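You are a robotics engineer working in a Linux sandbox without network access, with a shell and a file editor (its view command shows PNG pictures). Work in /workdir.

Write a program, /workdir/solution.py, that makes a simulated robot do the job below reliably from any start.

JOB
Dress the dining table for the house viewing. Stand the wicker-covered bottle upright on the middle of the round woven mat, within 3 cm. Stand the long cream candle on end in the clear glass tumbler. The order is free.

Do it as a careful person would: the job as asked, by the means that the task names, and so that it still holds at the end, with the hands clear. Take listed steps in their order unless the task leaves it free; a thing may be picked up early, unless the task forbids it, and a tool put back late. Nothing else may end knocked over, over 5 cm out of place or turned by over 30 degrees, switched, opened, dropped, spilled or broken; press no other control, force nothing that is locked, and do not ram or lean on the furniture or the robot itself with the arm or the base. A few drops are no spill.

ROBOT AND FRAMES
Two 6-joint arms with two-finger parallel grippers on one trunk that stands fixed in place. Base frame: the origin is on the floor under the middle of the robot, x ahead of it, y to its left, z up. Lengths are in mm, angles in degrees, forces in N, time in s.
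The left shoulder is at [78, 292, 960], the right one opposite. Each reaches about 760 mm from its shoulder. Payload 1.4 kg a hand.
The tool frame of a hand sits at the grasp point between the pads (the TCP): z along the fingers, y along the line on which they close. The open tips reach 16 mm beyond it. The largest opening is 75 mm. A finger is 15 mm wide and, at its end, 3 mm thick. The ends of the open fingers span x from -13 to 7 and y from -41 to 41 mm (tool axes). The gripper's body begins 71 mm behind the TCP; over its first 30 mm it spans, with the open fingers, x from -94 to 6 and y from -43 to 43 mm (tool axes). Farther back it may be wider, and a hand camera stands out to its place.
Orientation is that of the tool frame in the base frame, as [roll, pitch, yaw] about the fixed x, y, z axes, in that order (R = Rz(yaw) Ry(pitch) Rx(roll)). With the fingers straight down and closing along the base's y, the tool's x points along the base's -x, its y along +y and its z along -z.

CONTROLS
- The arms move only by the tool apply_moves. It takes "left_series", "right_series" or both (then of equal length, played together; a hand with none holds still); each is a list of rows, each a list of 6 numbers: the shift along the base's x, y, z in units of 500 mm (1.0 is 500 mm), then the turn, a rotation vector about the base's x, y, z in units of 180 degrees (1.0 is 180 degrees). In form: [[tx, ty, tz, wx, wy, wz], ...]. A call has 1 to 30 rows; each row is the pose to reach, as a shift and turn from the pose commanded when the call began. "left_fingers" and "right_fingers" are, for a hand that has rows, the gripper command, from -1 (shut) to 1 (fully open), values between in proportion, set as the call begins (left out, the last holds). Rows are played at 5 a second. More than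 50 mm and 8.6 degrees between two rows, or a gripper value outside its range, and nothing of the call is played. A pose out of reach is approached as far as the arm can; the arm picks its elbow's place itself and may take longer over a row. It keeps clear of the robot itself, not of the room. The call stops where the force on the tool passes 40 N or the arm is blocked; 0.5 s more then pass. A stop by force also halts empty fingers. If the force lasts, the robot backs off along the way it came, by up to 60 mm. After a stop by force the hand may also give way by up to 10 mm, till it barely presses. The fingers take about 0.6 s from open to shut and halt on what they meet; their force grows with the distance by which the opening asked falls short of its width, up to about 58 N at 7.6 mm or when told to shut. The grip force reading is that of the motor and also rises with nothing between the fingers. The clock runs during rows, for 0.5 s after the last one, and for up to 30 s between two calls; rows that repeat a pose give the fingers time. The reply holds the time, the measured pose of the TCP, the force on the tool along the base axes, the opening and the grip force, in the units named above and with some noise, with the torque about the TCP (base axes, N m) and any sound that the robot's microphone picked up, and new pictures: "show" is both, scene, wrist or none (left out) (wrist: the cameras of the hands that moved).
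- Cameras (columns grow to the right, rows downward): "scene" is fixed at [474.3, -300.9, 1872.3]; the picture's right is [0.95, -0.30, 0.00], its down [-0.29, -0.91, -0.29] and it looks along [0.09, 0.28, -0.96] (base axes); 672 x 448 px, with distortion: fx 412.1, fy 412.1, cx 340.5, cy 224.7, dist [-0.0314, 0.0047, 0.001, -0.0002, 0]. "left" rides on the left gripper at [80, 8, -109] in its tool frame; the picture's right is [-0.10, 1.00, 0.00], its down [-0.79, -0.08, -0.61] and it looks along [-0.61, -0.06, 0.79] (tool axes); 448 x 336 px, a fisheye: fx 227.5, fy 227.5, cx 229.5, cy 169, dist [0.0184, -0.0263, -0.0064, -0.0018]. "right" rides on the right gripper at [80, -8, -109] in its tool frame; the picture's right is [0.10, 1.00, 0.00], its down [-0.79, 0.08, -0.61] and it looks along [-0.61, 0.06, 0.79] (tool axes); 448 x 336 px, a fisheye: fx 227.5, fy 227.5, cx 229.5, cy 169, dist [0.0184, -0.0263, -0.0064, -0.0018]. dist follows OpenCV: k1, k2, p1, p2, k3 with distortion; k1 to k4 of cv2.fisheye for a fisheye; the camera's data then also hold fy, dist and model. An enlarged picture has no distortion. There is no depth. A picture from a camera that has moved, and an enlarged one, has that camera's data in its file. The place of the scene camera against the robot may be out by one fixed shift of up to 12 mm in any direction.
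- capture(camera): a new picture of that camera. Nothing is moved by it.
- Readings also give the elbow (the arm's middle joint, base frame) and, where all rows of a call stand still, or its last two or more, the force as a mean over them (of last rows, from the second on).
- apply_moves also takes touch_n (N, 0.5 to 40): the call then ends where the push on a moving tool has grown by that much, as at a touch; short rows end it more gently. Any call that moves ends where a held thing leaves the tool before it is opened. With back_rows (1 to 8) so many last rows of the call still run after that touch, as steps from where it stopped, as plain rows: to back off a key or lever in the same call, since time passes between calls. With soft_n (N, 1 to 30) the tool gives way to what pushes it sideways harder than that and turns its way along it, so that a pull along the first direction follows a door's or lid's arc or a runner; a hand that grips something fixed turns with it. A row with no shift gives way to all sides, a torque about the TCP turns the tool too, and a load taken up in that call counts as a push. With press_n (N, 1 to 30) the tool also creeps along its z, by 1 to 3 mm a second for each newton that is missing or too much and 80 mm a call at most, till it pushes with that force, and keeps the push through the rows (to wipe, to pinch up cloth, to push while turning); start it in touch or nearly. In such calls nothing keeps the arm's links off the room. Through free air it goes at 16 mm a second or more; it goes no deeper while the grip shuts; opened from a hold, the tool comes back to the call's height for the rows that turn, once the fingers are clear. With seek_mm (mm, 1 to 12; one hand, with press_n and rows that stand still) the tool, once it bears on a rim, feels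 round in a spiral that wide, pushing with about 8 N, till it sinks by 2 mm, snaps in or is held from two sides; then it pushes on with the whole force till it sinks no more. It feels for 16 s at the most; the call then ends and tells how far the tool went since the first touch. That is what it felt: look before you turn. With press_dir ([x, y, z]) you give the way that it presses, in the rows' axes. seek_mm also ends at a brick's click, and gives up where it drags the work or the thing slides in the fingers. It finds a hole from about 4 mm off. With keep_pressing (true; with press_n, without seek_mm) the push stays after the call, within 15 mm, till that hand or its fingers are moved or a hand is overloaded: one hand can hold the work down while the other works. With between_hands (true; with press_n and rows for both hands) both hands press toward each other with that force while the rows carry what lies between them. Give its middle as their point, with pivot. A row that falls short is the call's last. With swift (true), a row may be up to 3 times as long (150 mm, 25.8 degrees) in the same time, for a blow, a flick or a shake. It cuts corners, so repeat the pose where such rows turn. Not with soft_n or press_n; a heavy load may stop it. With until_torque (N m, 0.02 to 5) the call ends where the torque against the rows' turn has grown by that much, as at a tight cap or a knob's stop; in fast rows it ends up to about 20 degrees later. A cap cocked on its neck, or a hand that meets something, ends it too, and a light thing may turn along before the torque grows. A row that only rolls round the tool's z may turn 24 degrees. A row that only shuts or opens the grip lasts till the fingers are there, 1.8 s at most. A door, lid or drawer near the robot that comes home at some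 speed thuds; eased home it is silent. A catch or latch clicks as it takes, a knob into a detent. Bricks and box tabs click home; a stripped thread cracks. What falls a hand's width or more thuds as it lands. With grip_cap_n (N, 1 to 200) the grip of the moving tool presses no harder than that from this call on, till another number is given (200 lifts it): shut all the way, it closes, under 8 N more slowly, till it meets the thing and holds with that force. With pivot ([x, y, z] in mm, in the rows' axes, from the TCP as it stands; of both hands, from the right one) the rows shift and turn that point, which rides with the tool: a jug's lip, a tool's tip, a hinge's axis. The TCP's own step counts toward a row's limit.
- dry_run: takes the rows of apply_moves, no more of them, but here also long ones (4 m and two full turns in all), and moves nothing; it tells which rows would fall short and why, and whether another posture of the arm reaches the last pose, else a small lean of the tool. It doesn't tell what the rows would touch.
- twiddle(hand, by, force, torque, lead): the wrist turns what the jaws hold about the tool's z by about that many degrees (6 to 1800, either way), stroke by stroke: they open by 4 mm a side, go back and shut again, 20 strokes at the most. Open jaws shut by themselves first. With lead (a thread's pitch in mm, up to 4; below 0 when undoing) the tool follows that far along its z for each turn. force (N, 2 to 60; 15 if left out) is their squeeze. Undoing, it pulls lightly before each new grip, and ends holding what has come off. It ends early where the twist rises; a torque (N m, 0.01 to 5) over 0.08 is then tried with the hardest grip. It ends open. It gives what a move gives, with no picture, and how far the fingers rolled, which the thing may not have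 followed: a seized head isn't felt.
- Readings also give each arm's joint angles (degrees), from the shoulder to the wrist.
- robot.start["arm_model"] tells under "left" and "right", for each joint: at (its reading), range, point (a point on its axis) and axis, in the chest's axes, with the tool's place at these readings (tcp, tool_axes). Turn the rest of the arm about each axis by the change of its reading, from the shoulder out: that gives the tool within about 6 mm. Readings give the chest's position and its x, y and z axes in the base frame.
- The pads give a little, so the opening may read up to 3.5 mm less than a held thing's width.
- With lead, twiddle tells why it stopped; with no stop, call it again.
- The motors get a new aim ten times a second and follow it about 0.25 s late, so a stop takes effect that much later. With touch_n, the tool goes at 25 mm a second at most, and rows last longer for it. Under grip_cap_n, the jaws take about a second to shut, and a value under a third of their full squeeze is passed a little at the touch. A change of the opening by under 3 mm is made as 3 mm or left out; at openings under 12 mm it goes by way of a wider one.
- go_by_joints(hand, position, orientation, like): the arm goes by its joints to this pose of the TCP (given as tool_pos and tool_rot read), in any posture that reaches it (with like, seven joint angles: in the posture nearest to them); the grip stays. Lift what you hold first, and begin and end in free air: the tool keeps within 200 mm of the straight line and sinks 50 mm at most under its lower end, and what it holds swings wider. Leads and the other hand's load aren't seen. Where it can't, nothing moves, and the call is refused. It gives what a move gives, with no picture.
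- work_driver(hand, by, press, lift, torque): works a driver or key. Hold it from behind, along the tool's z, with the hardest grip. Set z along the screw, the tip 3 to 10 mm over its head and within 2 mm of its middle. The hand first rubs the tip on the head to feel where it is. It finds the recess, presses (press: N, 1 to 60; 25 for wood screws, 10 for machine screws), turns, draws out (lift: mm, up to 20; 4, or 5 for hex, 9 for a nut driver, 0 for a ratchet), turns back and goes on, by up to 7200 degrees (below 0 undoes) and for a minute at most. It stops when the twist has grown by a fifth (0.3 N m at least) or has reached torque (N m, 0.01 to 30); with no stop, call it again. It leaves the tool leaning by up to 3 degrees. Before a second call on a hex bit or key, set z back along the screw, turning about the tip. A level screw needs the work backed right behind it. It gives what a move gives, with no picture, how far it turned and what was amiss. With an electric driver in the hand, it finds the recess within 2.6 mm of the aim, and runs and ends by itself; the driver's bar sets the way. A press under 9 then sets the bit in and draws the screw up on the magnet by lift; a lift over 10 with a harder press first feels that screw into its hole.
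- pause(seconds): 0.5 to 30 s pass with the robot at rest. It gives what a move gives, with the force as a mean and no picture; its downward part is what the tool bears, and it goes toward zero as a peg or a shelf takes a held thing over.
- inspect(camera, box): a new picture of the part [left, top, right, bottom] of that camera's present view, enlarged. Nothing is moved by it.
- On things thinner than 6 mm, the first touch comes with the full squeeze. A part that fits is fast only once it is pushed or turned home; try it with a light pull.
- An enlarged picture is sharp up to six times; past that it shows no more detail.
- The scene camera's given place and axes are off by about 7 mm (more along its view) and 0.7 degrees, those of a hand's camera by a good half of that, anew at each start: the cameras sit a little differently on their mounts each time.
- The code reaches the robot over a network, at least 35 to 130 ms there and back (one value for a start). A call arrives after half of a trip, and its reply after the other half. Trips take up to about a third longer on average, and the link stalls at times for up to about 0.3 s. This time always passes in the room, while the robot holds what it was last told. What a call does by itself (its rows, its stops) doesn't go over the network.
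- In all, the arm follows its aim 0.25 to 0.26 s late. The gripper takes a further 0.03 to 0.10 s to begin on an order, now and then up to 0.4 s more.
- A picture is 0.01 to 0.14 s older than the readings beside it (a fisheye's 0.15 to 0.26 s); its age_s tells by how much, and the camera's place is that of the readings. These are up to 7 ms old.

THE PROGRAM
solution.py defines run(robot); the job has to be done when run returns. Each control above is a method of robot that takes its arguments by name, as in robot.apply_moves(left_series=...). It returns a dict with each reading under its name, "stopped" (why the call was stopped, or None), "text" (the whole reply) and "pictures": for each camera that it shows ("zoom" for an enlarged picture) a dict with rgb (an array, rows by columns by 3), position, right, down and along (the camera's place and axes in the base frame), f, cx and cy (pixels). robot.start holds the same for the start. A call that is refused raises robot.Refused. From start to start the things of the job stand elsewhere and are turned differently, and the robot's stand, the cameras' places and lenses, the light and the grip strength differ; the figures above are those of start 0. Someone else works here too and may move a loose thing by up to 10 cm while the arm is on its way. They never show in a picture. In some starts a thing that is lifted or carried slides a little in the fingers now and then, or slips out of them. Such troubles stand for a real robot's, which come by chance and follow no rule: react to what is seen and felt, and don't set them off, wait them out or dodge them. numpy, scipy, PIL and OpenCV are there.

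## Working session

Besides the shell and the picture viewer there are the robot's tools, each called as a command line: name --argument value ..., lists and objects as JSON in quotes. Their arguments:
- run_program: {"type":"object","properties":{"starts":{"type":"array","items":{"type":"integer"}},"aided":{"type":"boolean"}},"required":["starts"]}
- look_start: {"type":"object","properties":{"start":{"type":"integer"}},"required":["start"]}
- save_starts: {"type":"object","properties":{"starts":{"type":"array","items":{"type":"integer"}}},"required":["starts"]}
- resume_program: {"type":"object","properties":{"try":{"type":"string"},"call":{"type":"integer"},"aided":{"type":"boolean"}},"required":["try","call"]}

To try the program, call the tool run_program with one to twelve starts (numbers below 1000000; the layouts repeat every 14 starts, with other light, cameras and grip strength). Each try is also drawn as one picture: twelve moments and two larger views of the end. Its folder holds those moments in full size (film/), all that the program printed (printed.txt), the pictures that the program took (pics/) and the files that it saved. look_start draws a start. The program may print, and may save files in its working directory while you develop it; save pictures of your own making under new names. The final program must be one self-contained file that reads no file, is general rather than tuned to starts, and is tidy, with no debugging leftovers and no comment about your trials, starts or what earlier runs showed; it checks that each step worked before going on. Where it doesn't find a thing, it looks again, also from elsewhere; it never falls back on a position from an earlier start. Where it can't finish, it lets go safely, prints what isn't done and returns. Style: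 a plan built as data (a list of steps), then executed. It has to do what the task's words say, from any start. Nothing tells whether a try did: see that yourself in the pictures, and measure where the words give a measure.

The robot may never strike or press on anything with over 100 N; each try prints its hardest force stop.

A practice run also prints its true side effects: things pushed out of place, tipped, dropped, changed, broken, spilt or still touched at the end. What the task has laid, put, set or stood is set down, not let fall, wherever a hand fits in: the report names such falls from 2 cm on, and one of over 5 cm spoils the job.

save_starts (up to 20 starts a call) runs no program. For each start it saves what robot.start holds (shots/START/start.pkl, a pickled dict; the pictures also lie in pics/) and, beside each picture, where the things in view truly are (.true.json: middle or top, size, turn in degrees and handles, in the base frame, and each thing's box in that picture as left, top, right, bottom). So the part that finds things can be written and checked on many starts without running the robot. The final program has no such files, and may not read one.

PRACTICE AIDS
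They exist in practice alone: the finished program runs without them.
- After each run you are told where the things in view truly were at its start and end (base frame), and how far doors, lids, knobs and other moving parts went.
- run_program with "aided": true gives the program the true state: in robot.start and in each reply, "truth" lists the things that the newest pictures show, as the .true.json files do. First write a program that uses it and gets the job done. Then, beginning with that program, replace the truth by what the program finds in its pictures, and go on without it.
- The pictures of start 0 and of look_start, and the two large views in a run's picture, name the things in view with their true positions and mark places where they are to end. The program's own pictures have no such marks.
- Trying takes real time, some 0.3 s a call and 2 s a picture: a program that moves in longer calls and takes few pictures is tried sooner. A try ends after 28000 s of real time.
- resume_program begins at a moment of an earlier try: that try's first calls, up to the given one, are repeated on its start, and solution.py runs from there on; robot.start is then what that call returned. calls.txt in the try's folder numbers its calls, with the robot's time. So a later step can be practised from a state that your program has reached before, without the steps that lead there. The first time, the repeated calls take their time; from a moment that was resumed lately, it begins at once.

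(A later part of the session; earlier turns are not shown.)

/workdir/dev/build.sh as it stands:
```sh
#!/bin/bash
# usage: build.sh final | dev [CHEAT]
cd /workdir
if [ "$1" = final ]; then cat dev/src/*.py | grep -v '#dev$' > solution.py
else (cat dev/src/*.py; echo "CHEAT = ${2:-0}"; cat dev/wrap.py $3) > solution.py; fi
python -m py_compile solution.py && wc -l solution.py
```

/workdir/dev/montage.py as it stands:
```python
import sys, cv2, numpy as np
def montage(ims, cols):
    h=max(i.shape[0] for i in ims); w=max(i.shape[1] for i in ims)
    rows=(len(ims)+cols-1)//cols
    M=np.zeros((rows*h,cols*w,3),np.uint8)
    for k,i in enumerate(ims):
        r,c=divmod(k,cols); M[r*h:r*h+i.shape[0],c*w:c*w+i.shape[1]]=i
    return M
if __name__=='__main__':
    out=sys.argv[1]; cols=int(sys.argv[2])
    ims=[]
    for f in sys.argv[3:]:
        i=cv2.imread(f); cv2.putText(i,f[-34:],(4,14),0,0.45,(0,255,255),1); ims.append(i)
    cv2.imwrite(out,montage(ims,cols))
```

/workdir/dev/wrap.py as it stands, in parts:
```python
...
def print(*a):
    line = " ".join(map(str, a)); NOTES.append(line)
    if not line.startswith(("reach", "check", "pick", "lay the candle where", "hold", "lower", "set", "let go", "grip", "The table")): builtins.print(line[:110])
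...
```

run_program --starts '[151,153,155,157,158,159]' --aided true

```text
start 151: the program ran to its end; ended at 144 s after 116 calls; force stops 0; side effects: none; picture: runs/036_start151/film.png
truly, at the start (base frame, mm): wicker demijohn middle [599.0, -340.0, 883.0], turned -90.0 degrees; round seagrass mat middle [591.0, -42.0, 759.0], turned -91.0 degrees; dinner candle middle [474.0, 343.0, 761.0], turned -1.0 degrees; tumbler middle [504.0, 460.0, 796.0], turned -6.0 degrees; green stopper middle [600.0, -340.0, 1014.0], turned -90.0 degrees; padded stool middle [165.0, -625.0, 331.0], turned -98.0 degrees
truly, at the end (base frame, mm): wicker demijohn middle [590.0, -47.0, 895.0], turned -66.0 degrees; round seagrass mat middle [592.0, -41.0, 759.0], turned -91.0 degrees; dinner candle middle [511.0, 445.0, 882.0], turned 173.0 degrees; tumbler middle [504.0, 460.0, 796.0], turned -6.0 degrees; green stopper middle [591.0, -47.0, 1027.0], turned -66.0 degrees
HAND left candle ([314.9 341.5 760. ] [ 1.  -0.1  0. ])

start 153: the program ran to its end; ended at 169 s after 137 calls; force stops 0; side effects: none; picture: runs/036_start153/film.png
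truly, at the start (base frame, mm): wicker demijohn middle [452.0, -325.0, 883.0], turned -63.0 degrees; round seagrass mat middle [460.0, 70.0, 759.0], turned 179.0 degrees; dinner candle middle [386.0, 319.0, 761.0], turned -25.0 degrees; tumbler middle [505.0, 493.0, 796.0], turned -79.0 degrees; green stopper middle [453.0, -325.0, 1014.0], turned -63.0 degrees; woven place mat middle [547.0, 26.0, 752.0], its own corners [[402.0, -203.0, 753.0], [701.0, -183.0, 753.0], [694.0, 242.0, 753.0], [376.0, 228.0, 753.0]], 100% lying open
truly, at the end (base frame, mm): wicker demijohn middle [456.0, 61.0, 895.0], turned 38.0 degrees; round seagrass mat middle [460.0, 71.0, 759.0], turned 179.0 degrees; dinner candle middle [507.0, 508.0, 882.0], turned 158.0 degrees; tumbler middle [505.0, 493.0, 796.0], turned -79.0 degrees; green stopper middle [456.0, 61.0, 1026.0], turned 38.0 degrees
HAND left mat [489.7  87.1 762. ]

start 155: the program ran to its end; ended at 236 s after 187 calls; force stops 0; side effects: none; picture: runs/036_start155/film.png
truly, at the start (base frame, mm): wicker demijohn middle [412.0, -342.0, 883.0], turned -93.0 degrees; round seagrass mat middle [541.0, 8.0, 759.0], turned -91.0 degrees; dinner candle middle [567.0, 296.0, 761.0], turned -11.0 degrees; tumbler middle [516.0, 511.0, 796.0], turned -173.0 degrees; green stopper middle [413.0, -342.0, 1014.0], turned -93.0 degrees; woven place mat middle [549.0, 26.0, 752.0], its own corners [[409.0, -202.0, 753.0], [690.0, -183.0, 753.0], [691.0, 246.0, 753.0], [382.0, 218.0, 753.0]], 93% lying open
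truly, at the end (base frame, mm): wicker demijohn middle [548.0, 5.0, 895.0], turned -70.0 degrees; round seagrass mat middle [544.0, 10.0, 759.0], turned -90.0 degrees; dinner candle middle [521.0, 512.0, 882.0], turned -180.0 degrees; tumbler middle [516.0, 511.0, 796.0], turned -173.0 degrees; green stopper middle [549.0, 6.0, 1027.0], turned -70.0 degrees
HAND left tumbler [515.3 491.1 842. ]

start 157: the program ran to its end; ended at 193 s after 166 calls; force stops 0; side effects: none; picture: runs/036_start157/film.png
truly, at the start (base frame, mm): wicker demijohn middle [451.0, -340.0, 883.0], turned 44.0 degrees; round seagrass mat middle [541.0, 8.0, 759.0], turned -91.0 degrees; dinner candle middle [565.0, 324.0, 761.0], turned 14.0 degrees; tumbler middle [496.0, 496.0, 796.0], turned 169.0 degrees; green stopper middle [450.0, -339.0, 1014.0], turned 44.0 degrees; padded stool middle [115.0, -575.0, 331.0], turned -98.0 degrees; woven place mat middle [549.0, 26.0, 752.0], its own corners [[409.0, -202.0, 753.0], [690.0, -183.0, 753.0], [691.0, 246.0, 753.0], [382.0, 218.0, 753.0]], 93% lying open
truly, at the end (base frame, mm): wicker demijohn middle [541.0, 10.0, 895.0], turned 98.0 degrees; round seagrass mat middle [542.0, 9.0, 759.0], turned -90.0 degrees; dinner candle middle [495.0, 499.0, 882.0], turned 179.0 degrees; tumbler middle [496.0, 496.0, 796.0], turned 169.0 degrees; green stopper middle [540.0, 10.0, 1027.0], turned 98.0 degrees
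HAND left bottle None
HAND left bottle None
HAND right bottle ([ 457.5 -337.3  750. ] 129.00)

start 158: the program ran to its end; ended at 209 s after 177 calls; force stops 0; side effects: none; picture: runs/036_start158/film.png
truly, at the start (base frame, mm): wicker demijohn middle [434.0, -386.0, 883.0], turned 46.0 degrees; round seagrass mat middle [541.0, -42.0, 759.0], turned -91.0 degrees; dinner candle middle [489.0, 251.0, 761.0], turned 12.0 degrees; tumbler middle [488.0, 373.0, 796.0], turned -148.0 degrees; green stopper middle [433.0, -385.0, 1014.0], turned 46.0 degrees; padded stool middle [115.0, -625.0, 331.0], turned -98.0 degrees; woven place mat middle [549.0, -24.0, 752.0], its own corners [[409.0, -252.0, 753.0], [690.0, -233.0, 753.0], [691.0, 196.0, 753.0], [382.0, 168.0, 753.0]], 93% lying open
truly, at the end (base frame, mm): wicker demijohn middle [550.0, -29.0, 895.0], turned 73.0 degrees; round seagrass mat middle [542.0, -41.0, 759.0], turned -91.0 degrees; dinner candle middle [490.0, 376.0, 882.0], turned 133.0 degrees; tumbler middle [488.0, 373.0, 796.0], turned -148.0 degrees; green stopper middle [549.0, -29.0, 1027.0], turned 73.0 degrees
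HAND left bottle None
HAND left bottle None
HAND right bottle ([ 403.4 -368.6  750. ] 333.00)

start 159: the program ran to its end; ended at 219 s after 172 calls; force stops 0; side effects: none; picture: runs/036_start159/film.png
truly, at the start (base frame, mm): wicker demijohn middle [549.0, -340.0, 883.0], turned -90.0 degrees; round seagrass mat middle [541.0, -42.0, 759.0], turned -91.0 degrees; dinner candle middle [554.0, 273.0, 761.0], turned 10.0 degrees; tumbler middle [500.0, 385.0, 796.0], turned -145.0 degrees; green stopper middle [550.0, -340.0, 1014.0], turned -90.0 degrees; woven place mat middle [548.0, -25.0, 752.0], its own corners [[409.0, -253.0, 753.0], [686.0, -234.0, 753.0], [690.0, 196.0, 753.0], [382.0, 169.0, 753.0]], 94% lying open
truly, at the end (base frame, mm): wicker demijohn middle [551.0, -42.0, 895.0], turned -68.0 degrees; round seagrass mat middle [541.0, -42.0, 759.0], turned -91.0 degrees; dinner candle middle [502.0, 390.0, 882.0], turned 105.0 degrees; tumbler middle [500.0, 385.0, 796.0], turned -145.0 degrees; green stopper middle [552.0, -42.0, 1027.0], turned -68.0 degrees
HAND left tumbler [497.1 398.4 842. ]
trouble: the tumbler may have been moved
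```

```bash
cd /workdir; dev/build.sh final; grep -c 'note(\|#dev' solution.py; awk 'length>120' solution.py; cp solution.py dev/final_v1.py
```

```text
1487 solution.py
0
```

run_program --starts '[1008,1009,1010,1011,1012,1013,1014,1015,1016,1017,1018,1019]'

```text
start 1008: the program ran to its end; ended at 227 s after 170 calls; force stops 0; side effects: none; picture: runs/037_start1008/film.png
truly, at the start (base frame, mm): wicker demijohn middle [649.0, -340.0, 883.0], turned -90.0 degrees; round seagrass mat middle [607.0, -44.0, 759.0], turned -90.0 degrees; dinner candle middle [643.0, 356.0, 761.0], turned 73.0 degrees; tumbler middle [515.0, 302.0, 796.0], turned 102.0 degrees; green stopper middle [650.0, -340.0, 1014.0], turned -90.0 degrees; woven place mat middle [631.0, -11.0, 753.0], its own corners [[483.0, -226.0, 753.0], [788.0, -226.0, 753.0], [769.0, 205.0, 753.0], [463.0, 187.0, 753.0]], 97% lying open
truly, at the end (base frame, mm): wicker demijohn middle [609.0, -37.0, 895.0], turned -70.0 degrees; round seagrass mat middle [607.0, -42.0, 759.0], turned -89.0 degrees; dinner candle middle [519.0, 307.0, 882.0], turned 158.0 degrees; tumbler middle [515.0, 302.0, 796.0], turned 102.0 degrees
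pick the candle up
trouble: the tumbler may have been moved
pick the candle up
check the tumbler's place
lay the candle where it can be taken for standing
pick the candle up
hold the candle upright over the tumbler
lower the candle into the tumbler
set the candle plumb
let go of the candle
reach for the bottle
grip the bottle's neck
set the bottle on the mat
let go of the bottle
The table is dressed.

start 1009: the program ran to its end; ended at 203 s after 159 calls; force stops 0; side effects: none; picture: runs/037_start1009/film.png
truly, at the start (base frame, mm): wicker demijohn middle [412.0, -342.0, 883.0], turned -93.0 degrees; round seagrass mat middle [541.0, 8.0, 759.0], turned -91.0 degrees; dinner candle middle [567.0, 296.0, 761.0], turned -11.0 degrees; tumbler middle [516.0, 511.0, 796.0], turned -173.0 degrees; green stopper middle [413.0, -342.0, 1014.0], turned -93.0 degrees; woven place mat middle [549.0, 26.0, 752.0], its own corners [[409.0, -202.0, 753.0], [690.0, -183.0, 753.0], [691.0, 246.0, 753.0], [382.0, 218.0, 753.0]], 93% lying open
truly, at the end (base frame, mm): wicker demijohn middle [536.0, 4.0, 895.0], turned -70.0 degrees; round seagrass mat middle [539.0, 9.0, 759.0], turned -90.0 degrees; dinner candle middle [520.0, 508.0, 882.0], turned -162.0 degrees; tumbler middle [516.0, 511.0, 796.0], turned -173.0 degrees; green stopper middle [537.0, 4.0, 1027.0], turned -70.0 degrees
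pick the candle up
check the tumbler's place
lay the candle where it can be taken for standing
pick the candle up
hold the candle upright over the tumbler
lower the candle into the tumbler
set the candle plumb
let go of the candle
reach for the bottle
grip the bottle's neck
set the bottle on the mat
let go of the bottle
The table is dressed.

start 1010: the program ran to its end; ended at 216 s after 168 calls; force stops 0; side effects: none; picture: runs/037_start1010/film.png
truly, at the start (base frame, mm): wicker demijohn middle [499.0, -290.0, 883.0], turned -90.0 degrees; round seagrass mat middle [443.0, 8.0, 759.0], turned 175.0 degrees; dinner candle middle [529.0, 364.0, 761.0], turned 12.0 degrees; tumbler middle [383.0, 483.0, 796.0], turned -120.0 degrees; green stopper middle [500.0, -290.0, 1014.0], turned -90.0 degrees; woven place mat middle [495.0, 35.0, 752.0], its own corners [[350.0, -176.0, 753.0], [649.0, -179.0, 753.0], [633.0, 249.0, 753.0], [328.0, 220.0, 753.0]], 94% lying open
truly, at the end (base frame, mm): wicker demijohn middle [440.0, 11.0, 895.0], turned -60.0 degrees; round seagrass mat middle [443.0, 8.0, 759.0], turned 175.0 degrees; dinner candle middle [389.0, 485.0, 882.0], turned 123.0 degrees; tumbler middle [383.0, 483.0, 796.0], turned -120.0 degrees; green stopper middle [441.0, 11.0, 1026.0], turned -60.0 degrees
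pick the candle up
check the tumbler's place
lay the candle where it can be taken for standing
pick the candle up
trouble: the tumbler may have been moved
pick the candle up
hold the candle upright over the tumbler
lower the candle into the tumbler
set the candle plumb
let go of the candle
reach for the bottle
grip the bottle's neck
set the bottle on the mat
let go of the bottle
The table is dressed.

start 1011: the program crashed; ended at 174 s after 149 calls; force stops 0; side effects: demijohn is still touched; picture: runs/037_start1011/film.png
truly, at the start (base frame, mm): wicker demijohn middle [451.0, -340.0, 883.0], turned 44.0 degrees; round seagrass mat middle [541.0, 8.0, 759.0], turned -91.0 degrees; dinner candle middle [565.0, 324.0, 761.0], turned 14.0 degrees; tumbler middle [496.0, 496.0, 796.0], turned 169.0 degrees; green stopper middle [450.0, -339.0, 1014.0], turned 44.0 degrees; padded stool middle [115.0, -575.0, 331.0], turned -98.0 degrees; woven place mat middle [549.0, 26.0, 752.0], its own corners [[409.0, -202.0, 753.0], [690.0, -183.0, 753.0], [691.0, 246.0, 753.0], [382.0, 218.0, 753.0]], 93% lying open
truly, at the end (base frame, mm): wicker demijohn middle [451.0, -339.0, 883.0], turned 44.0 degrees; round seagrass mat middle [541.0, 8.0, 759.0], turned -91.0 degrees; dinner candle middle [498.0, 499.0, 882.0], turned 155.0 degrees; tumbler middle [496.0, 496.0, 796.0], turned 169.0 degrees; green stopper middle [450.0, -339.0, 1014.0], turned 44.0 degrees; woven place mat middle [549.0, 26.0, 752.0], its own corners [[409.0, -202.0, 753.0], [690.0, -183.0, 753.0], [691.0, 246.0, 753.0], [382.0, 218.0, 753.0]], 93% lying open
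pick the candle up
check the tumbler's place
lay the candle where it can be taken for standing
pick the candle up
hold the candle upright over the tumbler
lower the candle into the tumbler
set the candle plumb
let go of the candle
reach for the bottle
grip the bottle's neck
set the bottle on the mat
  r = _umath_linalg.det(a, signature=signature)
Traceback (most recent call last):
  File "solution.py", line 1482, in run
    if plan and not attempt(execute, job, plan):
                    ~~~~~~~^^^^^^^^^^^^^^^^^^^^
  File "solution.py", line 711, in attempt
    action(*arguments)
    ~~~~~~^^^^^^^^^^^^
  File "solution.py", line 1445, in execute
    step.action(job, *step.arguments)
    ~~~~~~~~~~~^^^^^^^^^^^^^^^^^^^^^^
  File "solution.py", line 1404, in carry_bottle
    arm.play([(position + lag * max(0.75 - 0.25 * row, 0.0), axes) for row, (position, axes) in enumerate(poses)])
    ~~~~~~~~^^^^^^^^^^^^^^^^^^^^^^^^^^^^^^^^^^^^^^^^^^^^^^^^^^^^^^^^^^^^^^^^^^^^^^^^^^^^^^^^^^^^^^^^^^^^^^^^^^^^^^
  File "solution.py", line 768, in play
    turns = Rotation.from_matrix(axes[part] @ self.commanded[1].T).as_rotvec() / np.pi
            ~~~~~~~~~~~~~~~~~~~~^^^^^^^^^^^^^^^^^^^^^^^^^^^^^^^^^^
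  File "scipy/spatial/transform/_rotation.pyx", line 1159, in scipy.spatial.transform._rotation.Rotation.from_matrix
numpy.linalg.LinAlgError: SVD did not converge

start 1012: the program ran to its end; ended at 243 s after 182 calls; force stops 0; side effects: none; picture: runs/037_start1012/film.png
truly, at the start (base frame, mm): wicker demijohn middle [434.0, -386.0, 883.0], turned 46.0 degrees; round seagrass mat middle [541.0, -42.0, 759.0], turned -91.0 degrees; dinner candle middle [489.0, 251.0, 761.0], turned 12.0 degrees; tumbler middle [488.0, 373.0, 796.0], turned -148.0 degrees; green stopper middle [433.0, -385.0, 1014.0], turned 46.0 degrees; padded stool middle [115.0, -625.0, 331.0], turned -98.0 degrees; woven place mat middle [549.0, -24.0, 752.0], its own corners [[409.0, -252.0, 753.0], [690.0, -233.0, 753.0], [691.0, 196.0, 753.0], [382.0, 168.0, 753.0]], 93% lying open
truly, at the end (base frame, mm): wicker demijohn middle [542.0, -35.0, 895.0], turned 73.0 degrees; round seagrass mat middle [541.0, -42.0, 759.0], turned -91.0 degrees; dinner candle middle [489.0, 377.0, 882.0], turned 132.0 degrees; tumbler middle [488.0, 373.0, 796.0], turned -148.0 degrees; green stopper middle [541.0, -35.0, 1027.0], turned 73.0 degrees
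pick the candle up
check the tumbler's place
lay the candle where it can be taken for standing
pick the candle up
trouble: the candle may have been moved
pick the candle up
hold the candle upright over the tumbler
lower the candle into the tumbler
set the candle plumb
let go of the candle
reach for the bottle
trouble: the bottle may have been moved
reach for the bottle
grip the bottle's neck
set the bottle on the mat
let go of the bottle
The table is dressed.

start 1013: the program ran to its end; ended at 193 s after 157 calls; force stops 0; side effects: none; picture: runs/037_start1013/film.png
truly, at the start (base frame, mm): wicker demijohn middle [549.0, -340.0, 883.0], turned -90.0 degrees; round seagrass mat middle [541.0, -42.0, 759.0], turned -91.0 degrees; dinner candle middle [554.0, 273.0, 761.0], turned 10.0 degrees; tumbler middle [500.0, 385.0, 796.0], turned -145.0 degrees; green stopper middle [550.0, -340.0, 1014.0], turned -90.0 degrees; woven place mat middle [548.0, -25.0, 752.0], its own corners [[409.0, -253.0, 753.0], [686.0, -234.0, 753.0], [690.0, 196.0, 753.0], [382.0, 169.0, 753.0]], 94% lying open
truly, at the end (base frame, mm): wicker demijohn middle [542.0, -36.0, 895.0], turned -71.0 degrees; round seagrass mat middle [541.0, -43.0, 759.0], turned -91.0 degrees; dinner candle middle [500.0, 391.0, 882.0], turned 145.0 degrees; tumbler middle [500.0, 385.0, 796.0], turned -145.0 degrees; green stopper middle [543.0, -36.0, 1027.0], turned -71.0 degrees
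pick the candle up
check the tumbler's place
lay the candle where it can be taken for standing
pick the candle up
hold the candle upright over the tumbler
lower the candle into the tumbler
set the candle plumb
let go of the candle
reach for the bottle
grip the bottle's neck
set the bottle on the mat
let go of the bottle
The table is dressed.

start 1014: the program ran to its end; ended at 129 s after 97 calls; force stops 0; side effects: none; picture: runs/037_start1014/film.png
truly, at the start (base frame, mm): wicker demijohn middle [499.0, -340.0, 883.0], turned -90.0 degrees; round seagrass mat middle [491.0, -42.0, 759.0], turned -91.0 degrees; dinner candle middle [342.0, 303.0, 761.0], turned -131.0 degrees; tumbler middle [496.0, 371.0, 796.0], turned 25.0 degrees; green stopper middle [500.0, -340.0, 1014.0], turned -90.0 degrees; woven place mat middle [498.0, -25.0, 752.0], its own corners [[359.0, -253.0, 753.0], [636.0, -234.0, 753.0], [640.0, 196.0, 753.0], [332.0, 169.0, 753.0]], 94% lying open
truly, at the end (base frame, mm): wicker demijohn middle [490.0, -39.0, 895.0], turned -61.0 degrees; round seagrass mat middle [491.0, -42.0, 759.0], turned -91.0 degrees; dinner candle middle [499.0, 375.0, 882.0], turned 127.0 degrees; tumbler middle [496.0, 371.0, 796.0], turned 25.0 degrees; green stopper middle [491.0, -38.0, 1027.0], turned -61.0 degrees
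pick the candle up
hold the candle upright over the tumbler
lower the candle into the tumbler
set the candle plumb
let go of the candle
reach for the bottle
grip the bottle's neck
set the bottle on the mat
let go of the bottle
The table is dressed.

start 1015: the program ran to its end; ended at 234 s after 208 calls; force stops 0; side effects: none; picture: runs/037_start1015/film.png
truly, at the start (base frame, mm): wicker demijohn middle [524.0, -376.0, 883.0], turned 83.0 degrees; round seagrass mat middle [576.0, 8.0, 759.0], turned 1.0 degrees; dinner candle middle [484.0, 276.0, 761.0], turned 179.0 degrees; tumbler middle [589.0, 454.0, 796.0], turned 59.0 degrees; green stopper middle [523.0, -376.0, 1014.0], turned 83.0 degrees; padded stool middle [165.0, -625.0, 331.0], turned -98.0 degrees
truly, at the end (base frame, mm): wicker demijohn middle [567.0, 12.0, 895.0], turned 128.0 degrees; round seagrass mat middle [576.0, 9.0, 759.0], turned 1.0 degrees; dinner candle middle [588.0, 448.0, 882.0], turned 143.0 degrees; tumbler middle [589.0, 454.0, 796.0], turned 59.0 degrees; green stopper middle [567.0, 12.0, 1027.0], turned 128.0 degrees
pick the candle up
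hold the candle upright over the tumbler
lower the candle into the tumbler
trouble: the candle does not go into the tumbler
hold the candle upright over the tumbler
lower the candle into the tumbler
set the candle plumb
let go of the candle
reach for the bottle
grip the bottle's neck
set the bottle on the mat
let go of the bottle
The table is dressed.

start 1016: the program ran to its end; ended at 129 s after 106 calls; force stops 0; side effects: none; picture: runs/037_start1016/film.png
truly, at the start (base frame, mm): wicker demijohn middle [499.0, -290.0, 883.0], turned -90.0 degrees; round seagrass mat middle [491.0, 8.0, 759.0], turned -91.0 degrees; dinner candle middle [422.0, 403.0, 761.0], turned 177.0 degrees; tumbler middle [479.0, 510.0, 796.0], turned -86.0 degrees; green stopper middle [500.0, -290.0, 1014.0], turned -90.0 degrees; woven place mat middle [498.0, 25.0, 752.0], its own corners [[359.0, -203.0, 753.0], [636.0, -184.0, 753.0], [640.0, 246.0, 753.0], [332.0, 219.0, 753.0]], 94% lying open
truly, at the end (base frame, mm): wicker demijohn middle [483.0, 5.0, 895.0], turned -56.0 degrees; round seagrass mat middle [492.0, 8.0, 759.0], turned -91.0 degrees; dinner candle middle [482.0, 516.0, 882.0], turned 141.0 degrees; tumbler middle [479.0, 510.0, 796.0], turned -85.0 degrees; green stopper middle [484.0, 6.0, 1027.0], turned -56.0 degrees
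pick the candle up
hold the candle upright over the tumbler
lower the candle into the tumbler
set the candle plumb
let go of the candle
reach for the bottle
grip the bottle's neck
set the bottle on the mat
let go of the bottle
The table is dressed.

start 1017: the program ran to its end; ended at 145 s after 113 calls; force stops 0; side effects: none; picture: runs/037_start1017/film.png
truly, at the start (base frame, mm): wicker demijohn middle [447.0, -392.0, 883.0], turned 152.0 degrees; round seagrass mat middle [541.0, -42.0, 759.0], turned -91.0 degrees; dinner candle middle [493.0, 290.0, 761.0], turned -176.0 degrees; tumbler middle [535.0, 403.0, 796.0], turned -79.0 degrees; green stopper middle [446.0, -393.0, 1014.0], turned 152.0 degrees; padded stool middle [115.0, -625.0, 331.0], turned -98.0 degrees; woven place mat middle [548.0, -24.0, 752.0], its own corners [[408.0, -252.0, 753.0], [689.0, -232.0, 753.0], [689.0, 198.0, 753.0], [382.0, 169.0, 753.0]], 94% lying open
truly, at the end (base frame, mm): wicker demijohn middle [540.0, -45.0, 895.0], turned 157.0 degrees; round seagrass mat middle [542.0, -42.0, 759.0], turned -91.0 degrees; dinner candle middle [537.0, 403.0, 882.0], turned 136.0 degrees; tumbler middle [535.0, 403.0, 796.0], turned -79.0 degrees; green stopper middle [540.0, -45.0, 1027.0], turned 157.0 degrees
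pick the candle up
hold the candle upright over the tumbler
lower the candle into the tumbler
set the candle plumb
let go of the candle
reach for the bottle
grip the bottle's neck
set the bottle on the mat
let go of the bottle
The table is dressed.

start 1018: the program ran to its end; ended at 211 s after 174 calls; force stops 0; side effects: none; picture: runs/037_start1018/film.png
truly, at the start (base frame, mm): wicker demijohn middle [488.0, -390.0, 883.0], turned -163.0 degrees; round seagrass mat middle [503.0, -47.0, 759.0], turned 88.0 degrees; dinner candle middle [575.0, 237.0, 761.0], turned 6.0 degrees; tumbler middle [460.0, 372.0, 796.0], turned -10.0 degrees; green stopper middle [488.0, -391.0, 1014.0], turned -163.0 degrees
truly, at the end (base frame, mm): wicker demijohn middle [489.0, -54.0, 895.0], turned -83.0 degrees; round seagrass mat middle [503.0, -47.0, 759.0], turned 88.0 degrees; dinner candle middle [462.0, 372.0, 882.0], turned 157.0 degrees; tumbler middle [460.0, 372.0, 796.0], turned -10.0 degrees; green stopper middle [491.0, -53.0, 1026.0], turned -83.0 degrees
pick the candle up
check the tumbler's place
lay the candle where it can be taken for standing
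pick the candle up
trouble: the tumbler may have been moved
pick the candle up
hold the candle upright over the tumbler
lower the candle into the tumbler
set the candle plumb
let go of the candle
reach for the bottle
grip the bottle's neck
set the bottle on the mat
let go of the bottle
The table is dressed.

start 1019: the program ran to its end; ended at 207 s after 167 calls; force stops 0; side effects: none; picture: runs/037_start1019/film.png
truly, at the start (base frame, mm): wicker demijohn middle [599.0, -340.0, 883.0], turned -90.0 degrees; round seagrass mat middle [591.0, -42.0, 759.0], turned -91.0 degrees; dinner candle middle [474.0, 343.0, 761.0], turned -1.0 degrees; tumbler middle [504.0, 460.0, 796.0], turned -6.0 degrees; green stopper middle [600.0, -340.0, 1014.0], turned -90.0 degrees; padded stool middle [165.0, -625.0, 331.0], turned -98.0 degrees
truly, at the end (base frame, mm): wicker demijohn middle [584.0, -48.0, 895.0], turned -71.0 degrees; round seagrass mat middle [592.0, -41.0, 759.0], turned -90.0 degrees; dinner candle middle [504.0, 462.0, 882.0], turned 154.0 degrees; tumbler middle [504.0, 460.0, 796.0], turned -6.0 degrees; green stopper middle [585.0, -47.0, 1027.0], turned -71.0 degrees
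pick the candle up
trouble: the candle may have been moved
pick the candle up
check the tumbler's place
lay the candle where it can be taken for standing
pick the candle up
hold the candle upright over the tumbler
lower the candle into the tumbler
set the candle plumb
let go of the candle
reach for the bottle
grip the bottle's neck
set the bottle on the mat
let go of the bottle
The table is dressed.
```

```bash
cd /workdir; tail -8 runs/037_start1011/calls.txt; ls runs/037_start1011/pics | tail -8; cat $(ls runs/037_start1011/pics/*right.json | tail -1); echo; awk '{printf "%s:%s:%s ", $1,$2,substr($4,1,3)}' runs/037_start1015/calls.txt; ls runs/037_start1015/pics | grep png | tr '\n' ' '
```

```text
142 165.7 s capture
143 166.0 s inspect
144 168.2 s apply_moves
145 168.2 s capture
146 168.5 s inspect
147 170.4 s apply_moves
148 171.4 s apply_moves
149 173.8 s apply_moves
163_left.json
163_left.png
164_zoom.json
164_zoom.png
166_left.json
166_left.png
167_zoom.json
167_zoom.png
{"position": [216.1, -428.1, 994.8], "right": [-0.0962, 0.9953, -0.0128], "down": [0.783, 0.0837, 0.6164], "along": [0.6146, 0.0493, -0.7873], "f": 227.5, "cx": 229.5, "cy": 169.0, "fy": 227.5, "dist": [0.0184, -0.0263, -0.0064, -0.0018], "model": "fisheye", "age_s": 0.235}
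1:3.5:app 2:7.0:app 3:7.0:cap 4:7.2:ins 5:7.8:ins 6:7.9:ins 7:10.6:ins 8:13.5:app 9:13.5:cap 10:14.4:cap 11:14.5:ins 12:16.8:app 13:16.8:cap 14:18.5:app 15:19.4:app 16:19.5:cap 17:20.8:app 18:22.3:app 19:23.1:app 20:23.8:app 21:24.5:app 22:25.3:app 23:26.0:app 24:26.8:app 25:27.6:app 26:28.3:app 27:29.1:app 28:29.8:app 29:30.6:app 30:31.5:app 31:33.5:app 32:35.4:app 33:41.4:app 34:41.4:cap 35:41.5:ins 36:45.2:app 37:46.2:app 38:46.2:cap 39:46.3:ins 40:50.5:app 41:51.3:app 42:52.0:app 43:52.8:app 44:53.5:app 45:54.2:app 46:55.0:app 47:55.7:app 48:56.7:app 49:58.4:app 50:58.5:cap 51:58.5:ins 52:62.8:app 53:63.5:app 54:64.3:app 55:65.0:app 56:65.8:app 57:66.5:app 58:67.3:app 59:68.0:app 60:68.8:app 61:69.5:app 62:70.2:app 63:71.0:app 64:71.8:app 65:72.5:app 66:73.2:app 67:74.0:app 68:74.7:app 69:75.7:app 70:77.4:app 71:77.5:cap 72:77.5:ins 73:80.6:app 74:81.6:app 75:82.5:app 76:82.6:cap 77:82.6:ins 78:86.0:app 79:86.8:app 80:87.5:app 81:88.4:app 82:89.1:app 83:89.9:app 84:90.6:app 85:91.4:app 86:92.1:app 87:92.8:app 88:93.6:app 89:94.3:app 90:95.1:app 91:95.8:app 92:96.8:app 93:98.5:app 94:99.7:app 95:100.8:app 96:107.0:app 97:107.1:cap 98:107.3:ins 99:107.8:ins 100:114.1:app 101:114.1:cap 102:114.2:ins 103:117.6:app 104:118.5:app 105:118.7:cap 106:118.7:ins 107:122.1:app 108:122.9:app 109:123.6:app 110:124.4:app 111:125.1:app 112:125.9:app 113:126.6:app 114:127.4:app 115:128.1:app 116:129.1:app 117:130.8:app 118:130.9:cap 119:130.9:ins 120:134.2:app 121:135.1:app 122:135.2:cap 123:135.3:ins 124:139.2:app 125:139.9:app 126:140.9:app 127:141.6:app 128:142.4:app 129:143.1:app 130:143.9:app 131:144.8:app 132:146.6:app 133:146.6:cap 134:146.7:ins 135:150.3:app 136:151.3:app 137:152.2:app 138:152.3:cap 139:152.3:ins 140:155.8:app 141:156.5:app 142:157.4:app 143:158.1:app 144:158.8:app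 145:159.6:app 146:160.3:app 147:161.1:app 148:161.8:app 149:162.6:app 150:163.3:app 151:164.1:app 152:164.8:app 153:165.6:app 154:166.3:app 155:167.1:app 156:167.8:app 157:168.5:app 158:169.3:app 159:170.1:app 160:170.8:app 161:171.5:app 162:172.3:app 163:173.0:app 164:173.8:app 165:174.5:app 166:175.3:app 167:176.0:app 168:176.7:app 169:177.5:app 170:178.4:app 171:179.1:app 172:180.1:app 173:180.1:cap 174:180.2:ins 175:182.8:app 176:183.8:app 177:184.8:app 178:184.8:cap 179:184.9:ins 180:190.2:app 181:191.9:app 182:192.9:app 183:199.8:app 184:201.3:app 185:201.4:cap 186:201.6:ins 187:202.1:ins 188:202.2:ins 189:206.5:app 190:206.5:cap 191:207.1:ins 192:210.7:app 193:210.7:cap 194:211.0:ins 195:213.1:app 196:213.2:cap 197:213.4:ins 198:215.2:app 199:216.3:app 200:218.2:app 201:224.8:app 202:226.9:app 203:229.1:app 204:233.3:app 205:233.3:cap 206:233.7:ins 207:234.1:ins 208:234.2:ins 000_left.png 000_right.png 000_scene.png 004_scene.png 005_zoom.png 006_zoom.png 007_zoom.png 008_zoom.png 011_left.png 012_scene.png 013_zoom.png 015_left.png 018_left.png 041_scene.png 042_zoom.png 045_scene.png 046_zoom.png 059_scene.png 060_zoom.png 083_scene.png 084_zoom.png 089_scene.png 090_zoom.png 114_scene.png 115_zoom.png 116_zoom.png 119_scene.png 120_zoom.png 123_scene.png 124_zoom.png 137_scene.png 138_zoom.png 141_scene.png 142_zoom.png 153_scene.png 154_zoom.png 158_scene.png 159_zoom.png 196_scene.png 197_zoom.png 201_scene.png 202_zoom.png 209_scene.png 210_zoom.png 211_zoom.png 212_zoom.png 214_right.png 215_zoom.png 217_right.png 218_zoom.png 221_right.png 222_zoom.png 231_scene.png 232_zoom.png 233_zoom.png 234_zoom.png 
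```

View /workdir/runs/037_start1015/film.png

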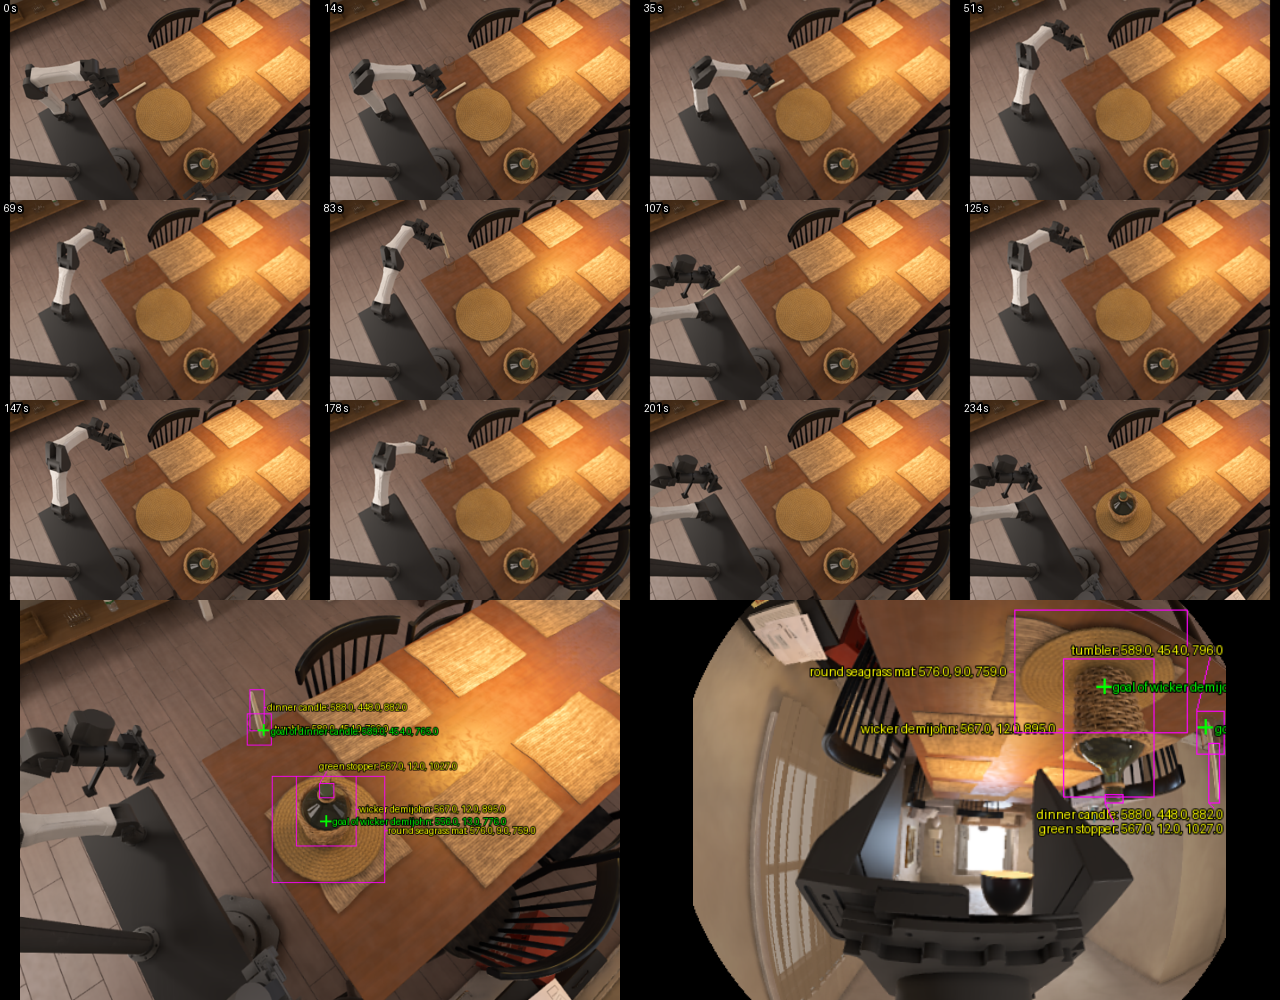

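```bash
cd /workdir; dev/build.sh dev 0; cd runs/037_start1015/pics; python ../../../dev/montage.py /workdir/dev/m1.png 4 042_zoom.png 046_zoom.png 060_zoom.png 084_zoom.png 090_zoom.png 120_zoom.png 138_zoom.png 159_zoom.png; python -c "
import cv2; i=cv2.imread('/workdir/dev/m1.png'); print(i.shape); cv2.imwrite('/workdir/dev/m1.png',cv2.resize(i,None,fx=1400/i.shape[1],fy=1400/i.shape[1],interpolation=cv2.INTER_AREA))"
```

```text
1578 solution.py
(896, 2688, 3)
```

View /workdir/dev/m1.png

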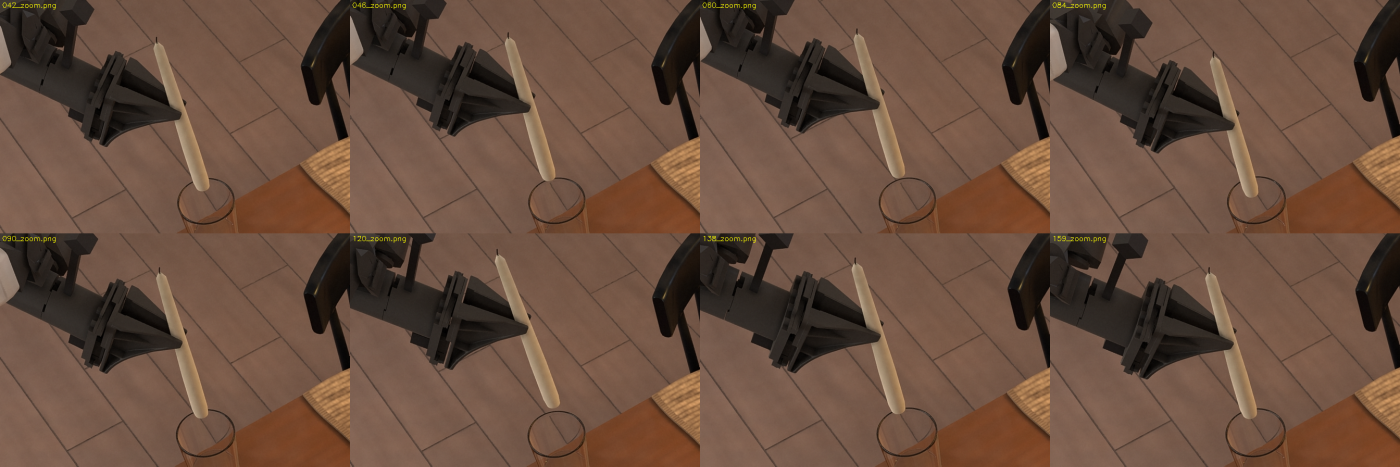

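run_program --starts '[1011,1015]' --aided true

```text
start 1011: the program crashed; ended at 168 s after 146 calls; force stops 0; side effects: demijohn is still touched; picture: runs/038_start1011/film.png
truly, at the start (base frame, mm): wicker demijohn middle [451.0, -340.0, 883.0], turned 44.0 degrees; round seagrass mat middle [541.0, 8.0, 759.0], turned -91.0 degrees; dinner candle middle [565.0, 324.0, 761.0], turned 14.0 degrees; tumbler middle [496.0, 496.0, 796.0], turned 169.0 degrees; green stopper middle [450.0, -339.0, 1014.0], turned 44.0 degrees; padded stool middle [115.0, -575.0, 331.0], turned -98.0 degrees; woven place mat middle [549.0, 26.0, 752.0], its own corners [[409.0, -202.0, 753.0], [690.0, -183.0, 753.0], [691.0, 246.0, 753.0], [382.0, 218.0, 753.0]], 93% lying open
truly, at the end (base frame, mm): wicker demijohn middle [451.0, -340.0, 883.0], turned 44.0 degrees; round seagrass mat middle [541.0, 8.0, 759.0], turned -91.0 degrees; dinner candle middle [496.0, 500.0, 882.0], turned 163.0 degrees; tumbler middle [496.0, 496.0, 796.0], turned 169.0 degrees; green stopper middle [450.0, -339.0, 1014.0], turned 44.0 degrees; woven place mat middle [549.0, 26.0, 752.0], its own corners [[409.0, -202.0, 753.0], [690.0, -183.0, 753.0], [691.0, 246.0, 753.0], [382.0, 218.0, 753.0]], 93% lying open
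  r = _umath_linalg.det(a, signature=signature)
Traceback (most recent call last):
  File "solution.py", line 1572, in run
    try: _run(Spy(robot))
         ~~~~^^^^^^^^^^^^
  File "solution.py", line 1503, in run
    if plan and not attempt(execute, job, plan):
                    ~~~~~~~^^^^^^^^^^^^^^^^^^^^
  File "solution.py", line 711, in attempt
    action(*arguments)
    ~~~~~~^^^^^^^^^^^^
  File "solution.py", line 1466, in execute
    step.action(job, *step.arguments)
    ~~~~~~~~~~~^^^^^^^^^^^^^^^^^^^^^^
  File "solution.py", line 1422, in carry_bottle
    arm.play([(position + lag * max(0.75 - 0.25 * row, 0.0), axes) for row, (position, axes) in enumerate(poses)])
    ~~~~~~~~^^^^^^^^^^^^^^^^^^^^^^^^^^^^^^^^^^^^^^^^^^^^^^^^^^^^^^^^^^^^^^^^^^^^^^^^^^^^^^^^^^^^^^^^^^^^^^^^^^^^^^
  File "solution.py", line 1563, in play
    try: super().play(poses, opening)
         ~~~~~~~~~~~~^^^^^^^^^^^^^^^^
  File "solution.py", line 769, in play
    turns = Rotation.from_matrix(axes[part] @ self.commanded[1].T).as_rotvec() / np.pi
            ~~~~~~~~~~~~~~~~~~~~^^^^^^^^^^^^^^^^^^^^^^^^^^^^^^^^^^
  File "scipy/spatial/transform/_rotation.pyx", line 1159, in scipy.spatial.transform._rotation.Rotation.from_matrix
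numpy.linalg.LinAlgError: SVD did not converge

start 1015: the program ran to its end; ended at 160 s after 136 calls; force stops 0; side effects: none; picture: runs/038_start1015/film.png
truly, at the start (base frame, mm): wicker demijohn middle [524.0, -376.0, 883.0], turned 83.0 degrees; round seagrass mat middle [576.0, 8.0, 759.0], turned 1.0 degrees; dinner candle middle [484.0, 276.0, 761.0], turned 179.0 degrees; tumbler middle [589.0, 454.0, 796.0], turned 59.0 degrees; green stopper middle [523.0, -376.0, 1014.0], turned 83.0 degrees; padded stool middle [165.0, -625.0, 331.0], turned -98.0 degrees
truly, at the end (base frame, mm): wicker demijohn middle [575.0, 14.0, 895.0], turned 122.0 degrees; round seagrass mat middle [577.0, 8.0, 759.0], turned 0.0 degrees; dinner candle middle [595.0, 469.0, 882.0], turned 135.0 degrees; tumbler middle [589.0, 454.0, 796.0], turned 59.0 degrees; green stopper middle [574.0, 14.0, 1027.0], turned 122.0 degrees
trouble: stopped in row 10 (right hand): the held thing left the tool; the commanded pose is now the measured
```

```bash
cd /workdir; grep -A40 'let go of the candle' runs/038_start1011/notes.txt | cut -c1-160; echo ======; grep -B3 -A32 'hold the candle upright' runs/038_start1015/notes.txt | cut -c1-260
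```

```text
let go of the candle
   #132 t150 spot mat [533.4  15.3 762. ] 0.55
   #133 t150 spot bottle ([ 437.7 -330.2  750. ] 324.00) 0.89
   #134 t150 spot tumbler [495.1 508.9 842. ] 0.91
   #135 t150 in tumbler [2.4 2.6 0. ] [0.6 0.6] 0.95
   #135 t150 bottle off by [ -95.7 -345.6   -0. ]
   #135 t150 bottle side left -59.07 handle 23.07
reach for the bottle
   #137 t157 fingers [ 0.2 -0.5  1.9] 0.94
   #138 t157 neck [ 450.1 -342.1  988.4] [2.7 1.5] 0.82 [ 12.4 -11.9   6.4]
   #140 t161 fingers [ 0.3 -0.2  2. ] 0.94
   #141 t161 neck [ 452.3 -340.9  988.6] [2.2 1.6] 0.85 [2.2 1.2 0.1]
   #143 t164 fingers [ 0.5 -0.1  2. ] 0.95
   #144 t164 neck [ 453.2 -341.7  990.5] [1.3 3.2] 0.83 [ 0.9 -0.9  2. ]
   #145 t166 at neck [ 1.5 -0.9  0.9]
grip the bottle's neck
   #146 t168 opening 37.00
set the bottle on the mat
======
   #16 t20 near candle [476.7 276.7 769.2] -178.98 0.70
   #29 t31 lags [ 6.  5.  5.  5.  4.  5.  5.  5.  5.  6. 10. 13.]
   #30 t32 touch [461.  277.2 768.8] 135.68
hold the candle upright over the tumbler
   #32 t36 azimuth -48.46
lower the candle into the tumbler
   #34 t42       TRUE candle [580.0, 449.0, 1009.0] 129.00 91 [888.0, 1129.0]
   #35 t42 rim [-0.5 -1.   0. ] 0.90
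   #35 t42 held candle [ 8.3 11.5 -0. ] [1.6 1.2] 0.94 foot z 896.50
   #37 t45       TRUE candle [586.0, 458.0, 1010.0] 178.00 91 [889.0, 1131.0]
   #38 t45 rim [0.4 0.6 0. ] 0.92
   #38 t45 held candle [ 0.3  2.9 -0. ] [0.3 0.3] 0.94 foot z 898.00
   #50 t57 lags [-1. -1. -0.  3.  1. -3. -0.  2.  4.  5.  3.  6.]
   #51 t58 touch [578.7 469.  979. ] 839.00
   #53 t60       TRUE candle [587.0, 459.0, 989.0] 154.00 91 [868.0, 1110.0]
   #54 t60 rim [-0.2  0.6  0. ] 0.90
   #54 t60 held candle [ 2.6  5.5 -0. ] [1.1 0.6] 0.95 foot z 881.00
   #58 t64       TRUE candle [589.0, 464.0, 993.0] -167.00 92 [872.0, 1115.0]
   #59 t64 rim [-0.5  0.   0. ] 0.90
   #59 t64 held candle [-4.3 -2.4 -0. ] [-0.9 -0.8] 0.95 foot z 884.70
   #85 t87 lags [ 3.  1.  4.  4.  4.  2.  1.  2.  2.  2.  3.  4.  3.  3.  2.  4.  3.  4.  4.  3.  3.  2.  4.  3.  6. 10.]
   #86 t88 touch [580.3 475.9 910.6] 773.60
set the candle plumb
   #87 t88       TRUE candle [589.0, 466.0, 883.0] -171.00 92 [761.0, 1004.0]
   #88 t88 rim [-0.4 -0.6  0. ] 0.89
   #88 t88 held candle [ -7.  -12.6   0. ] [-1.1  0.3] 0.94 foot z 762.00
let go of the candle
   #93 t102       TRUE candle [595.0, 469.0, 882.0] 135.00 92 [761.0, 1003.0]
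   #93 t102 spot mat [553.9   5.5 762. ] 0.60
   #94 t102 spot bottle ([ 505.8 -381.9  750. ] 3.00) 0.84
   #95 t102 spot tumbler [570.2 450.4 842. ] 0.92
   #96 t102 in tumbler [ 6.7 12.8  0. ] [1.5 2.1] 0.95
   #96 t102 bottle off by [ -48.1 -387.3   -0. ]
   #96 t102 bottle side right -10.40 handle 13.40
reach for the bottle
   #98 t106 fingers [-1.2 -1.9 -1.2] 0.81
```

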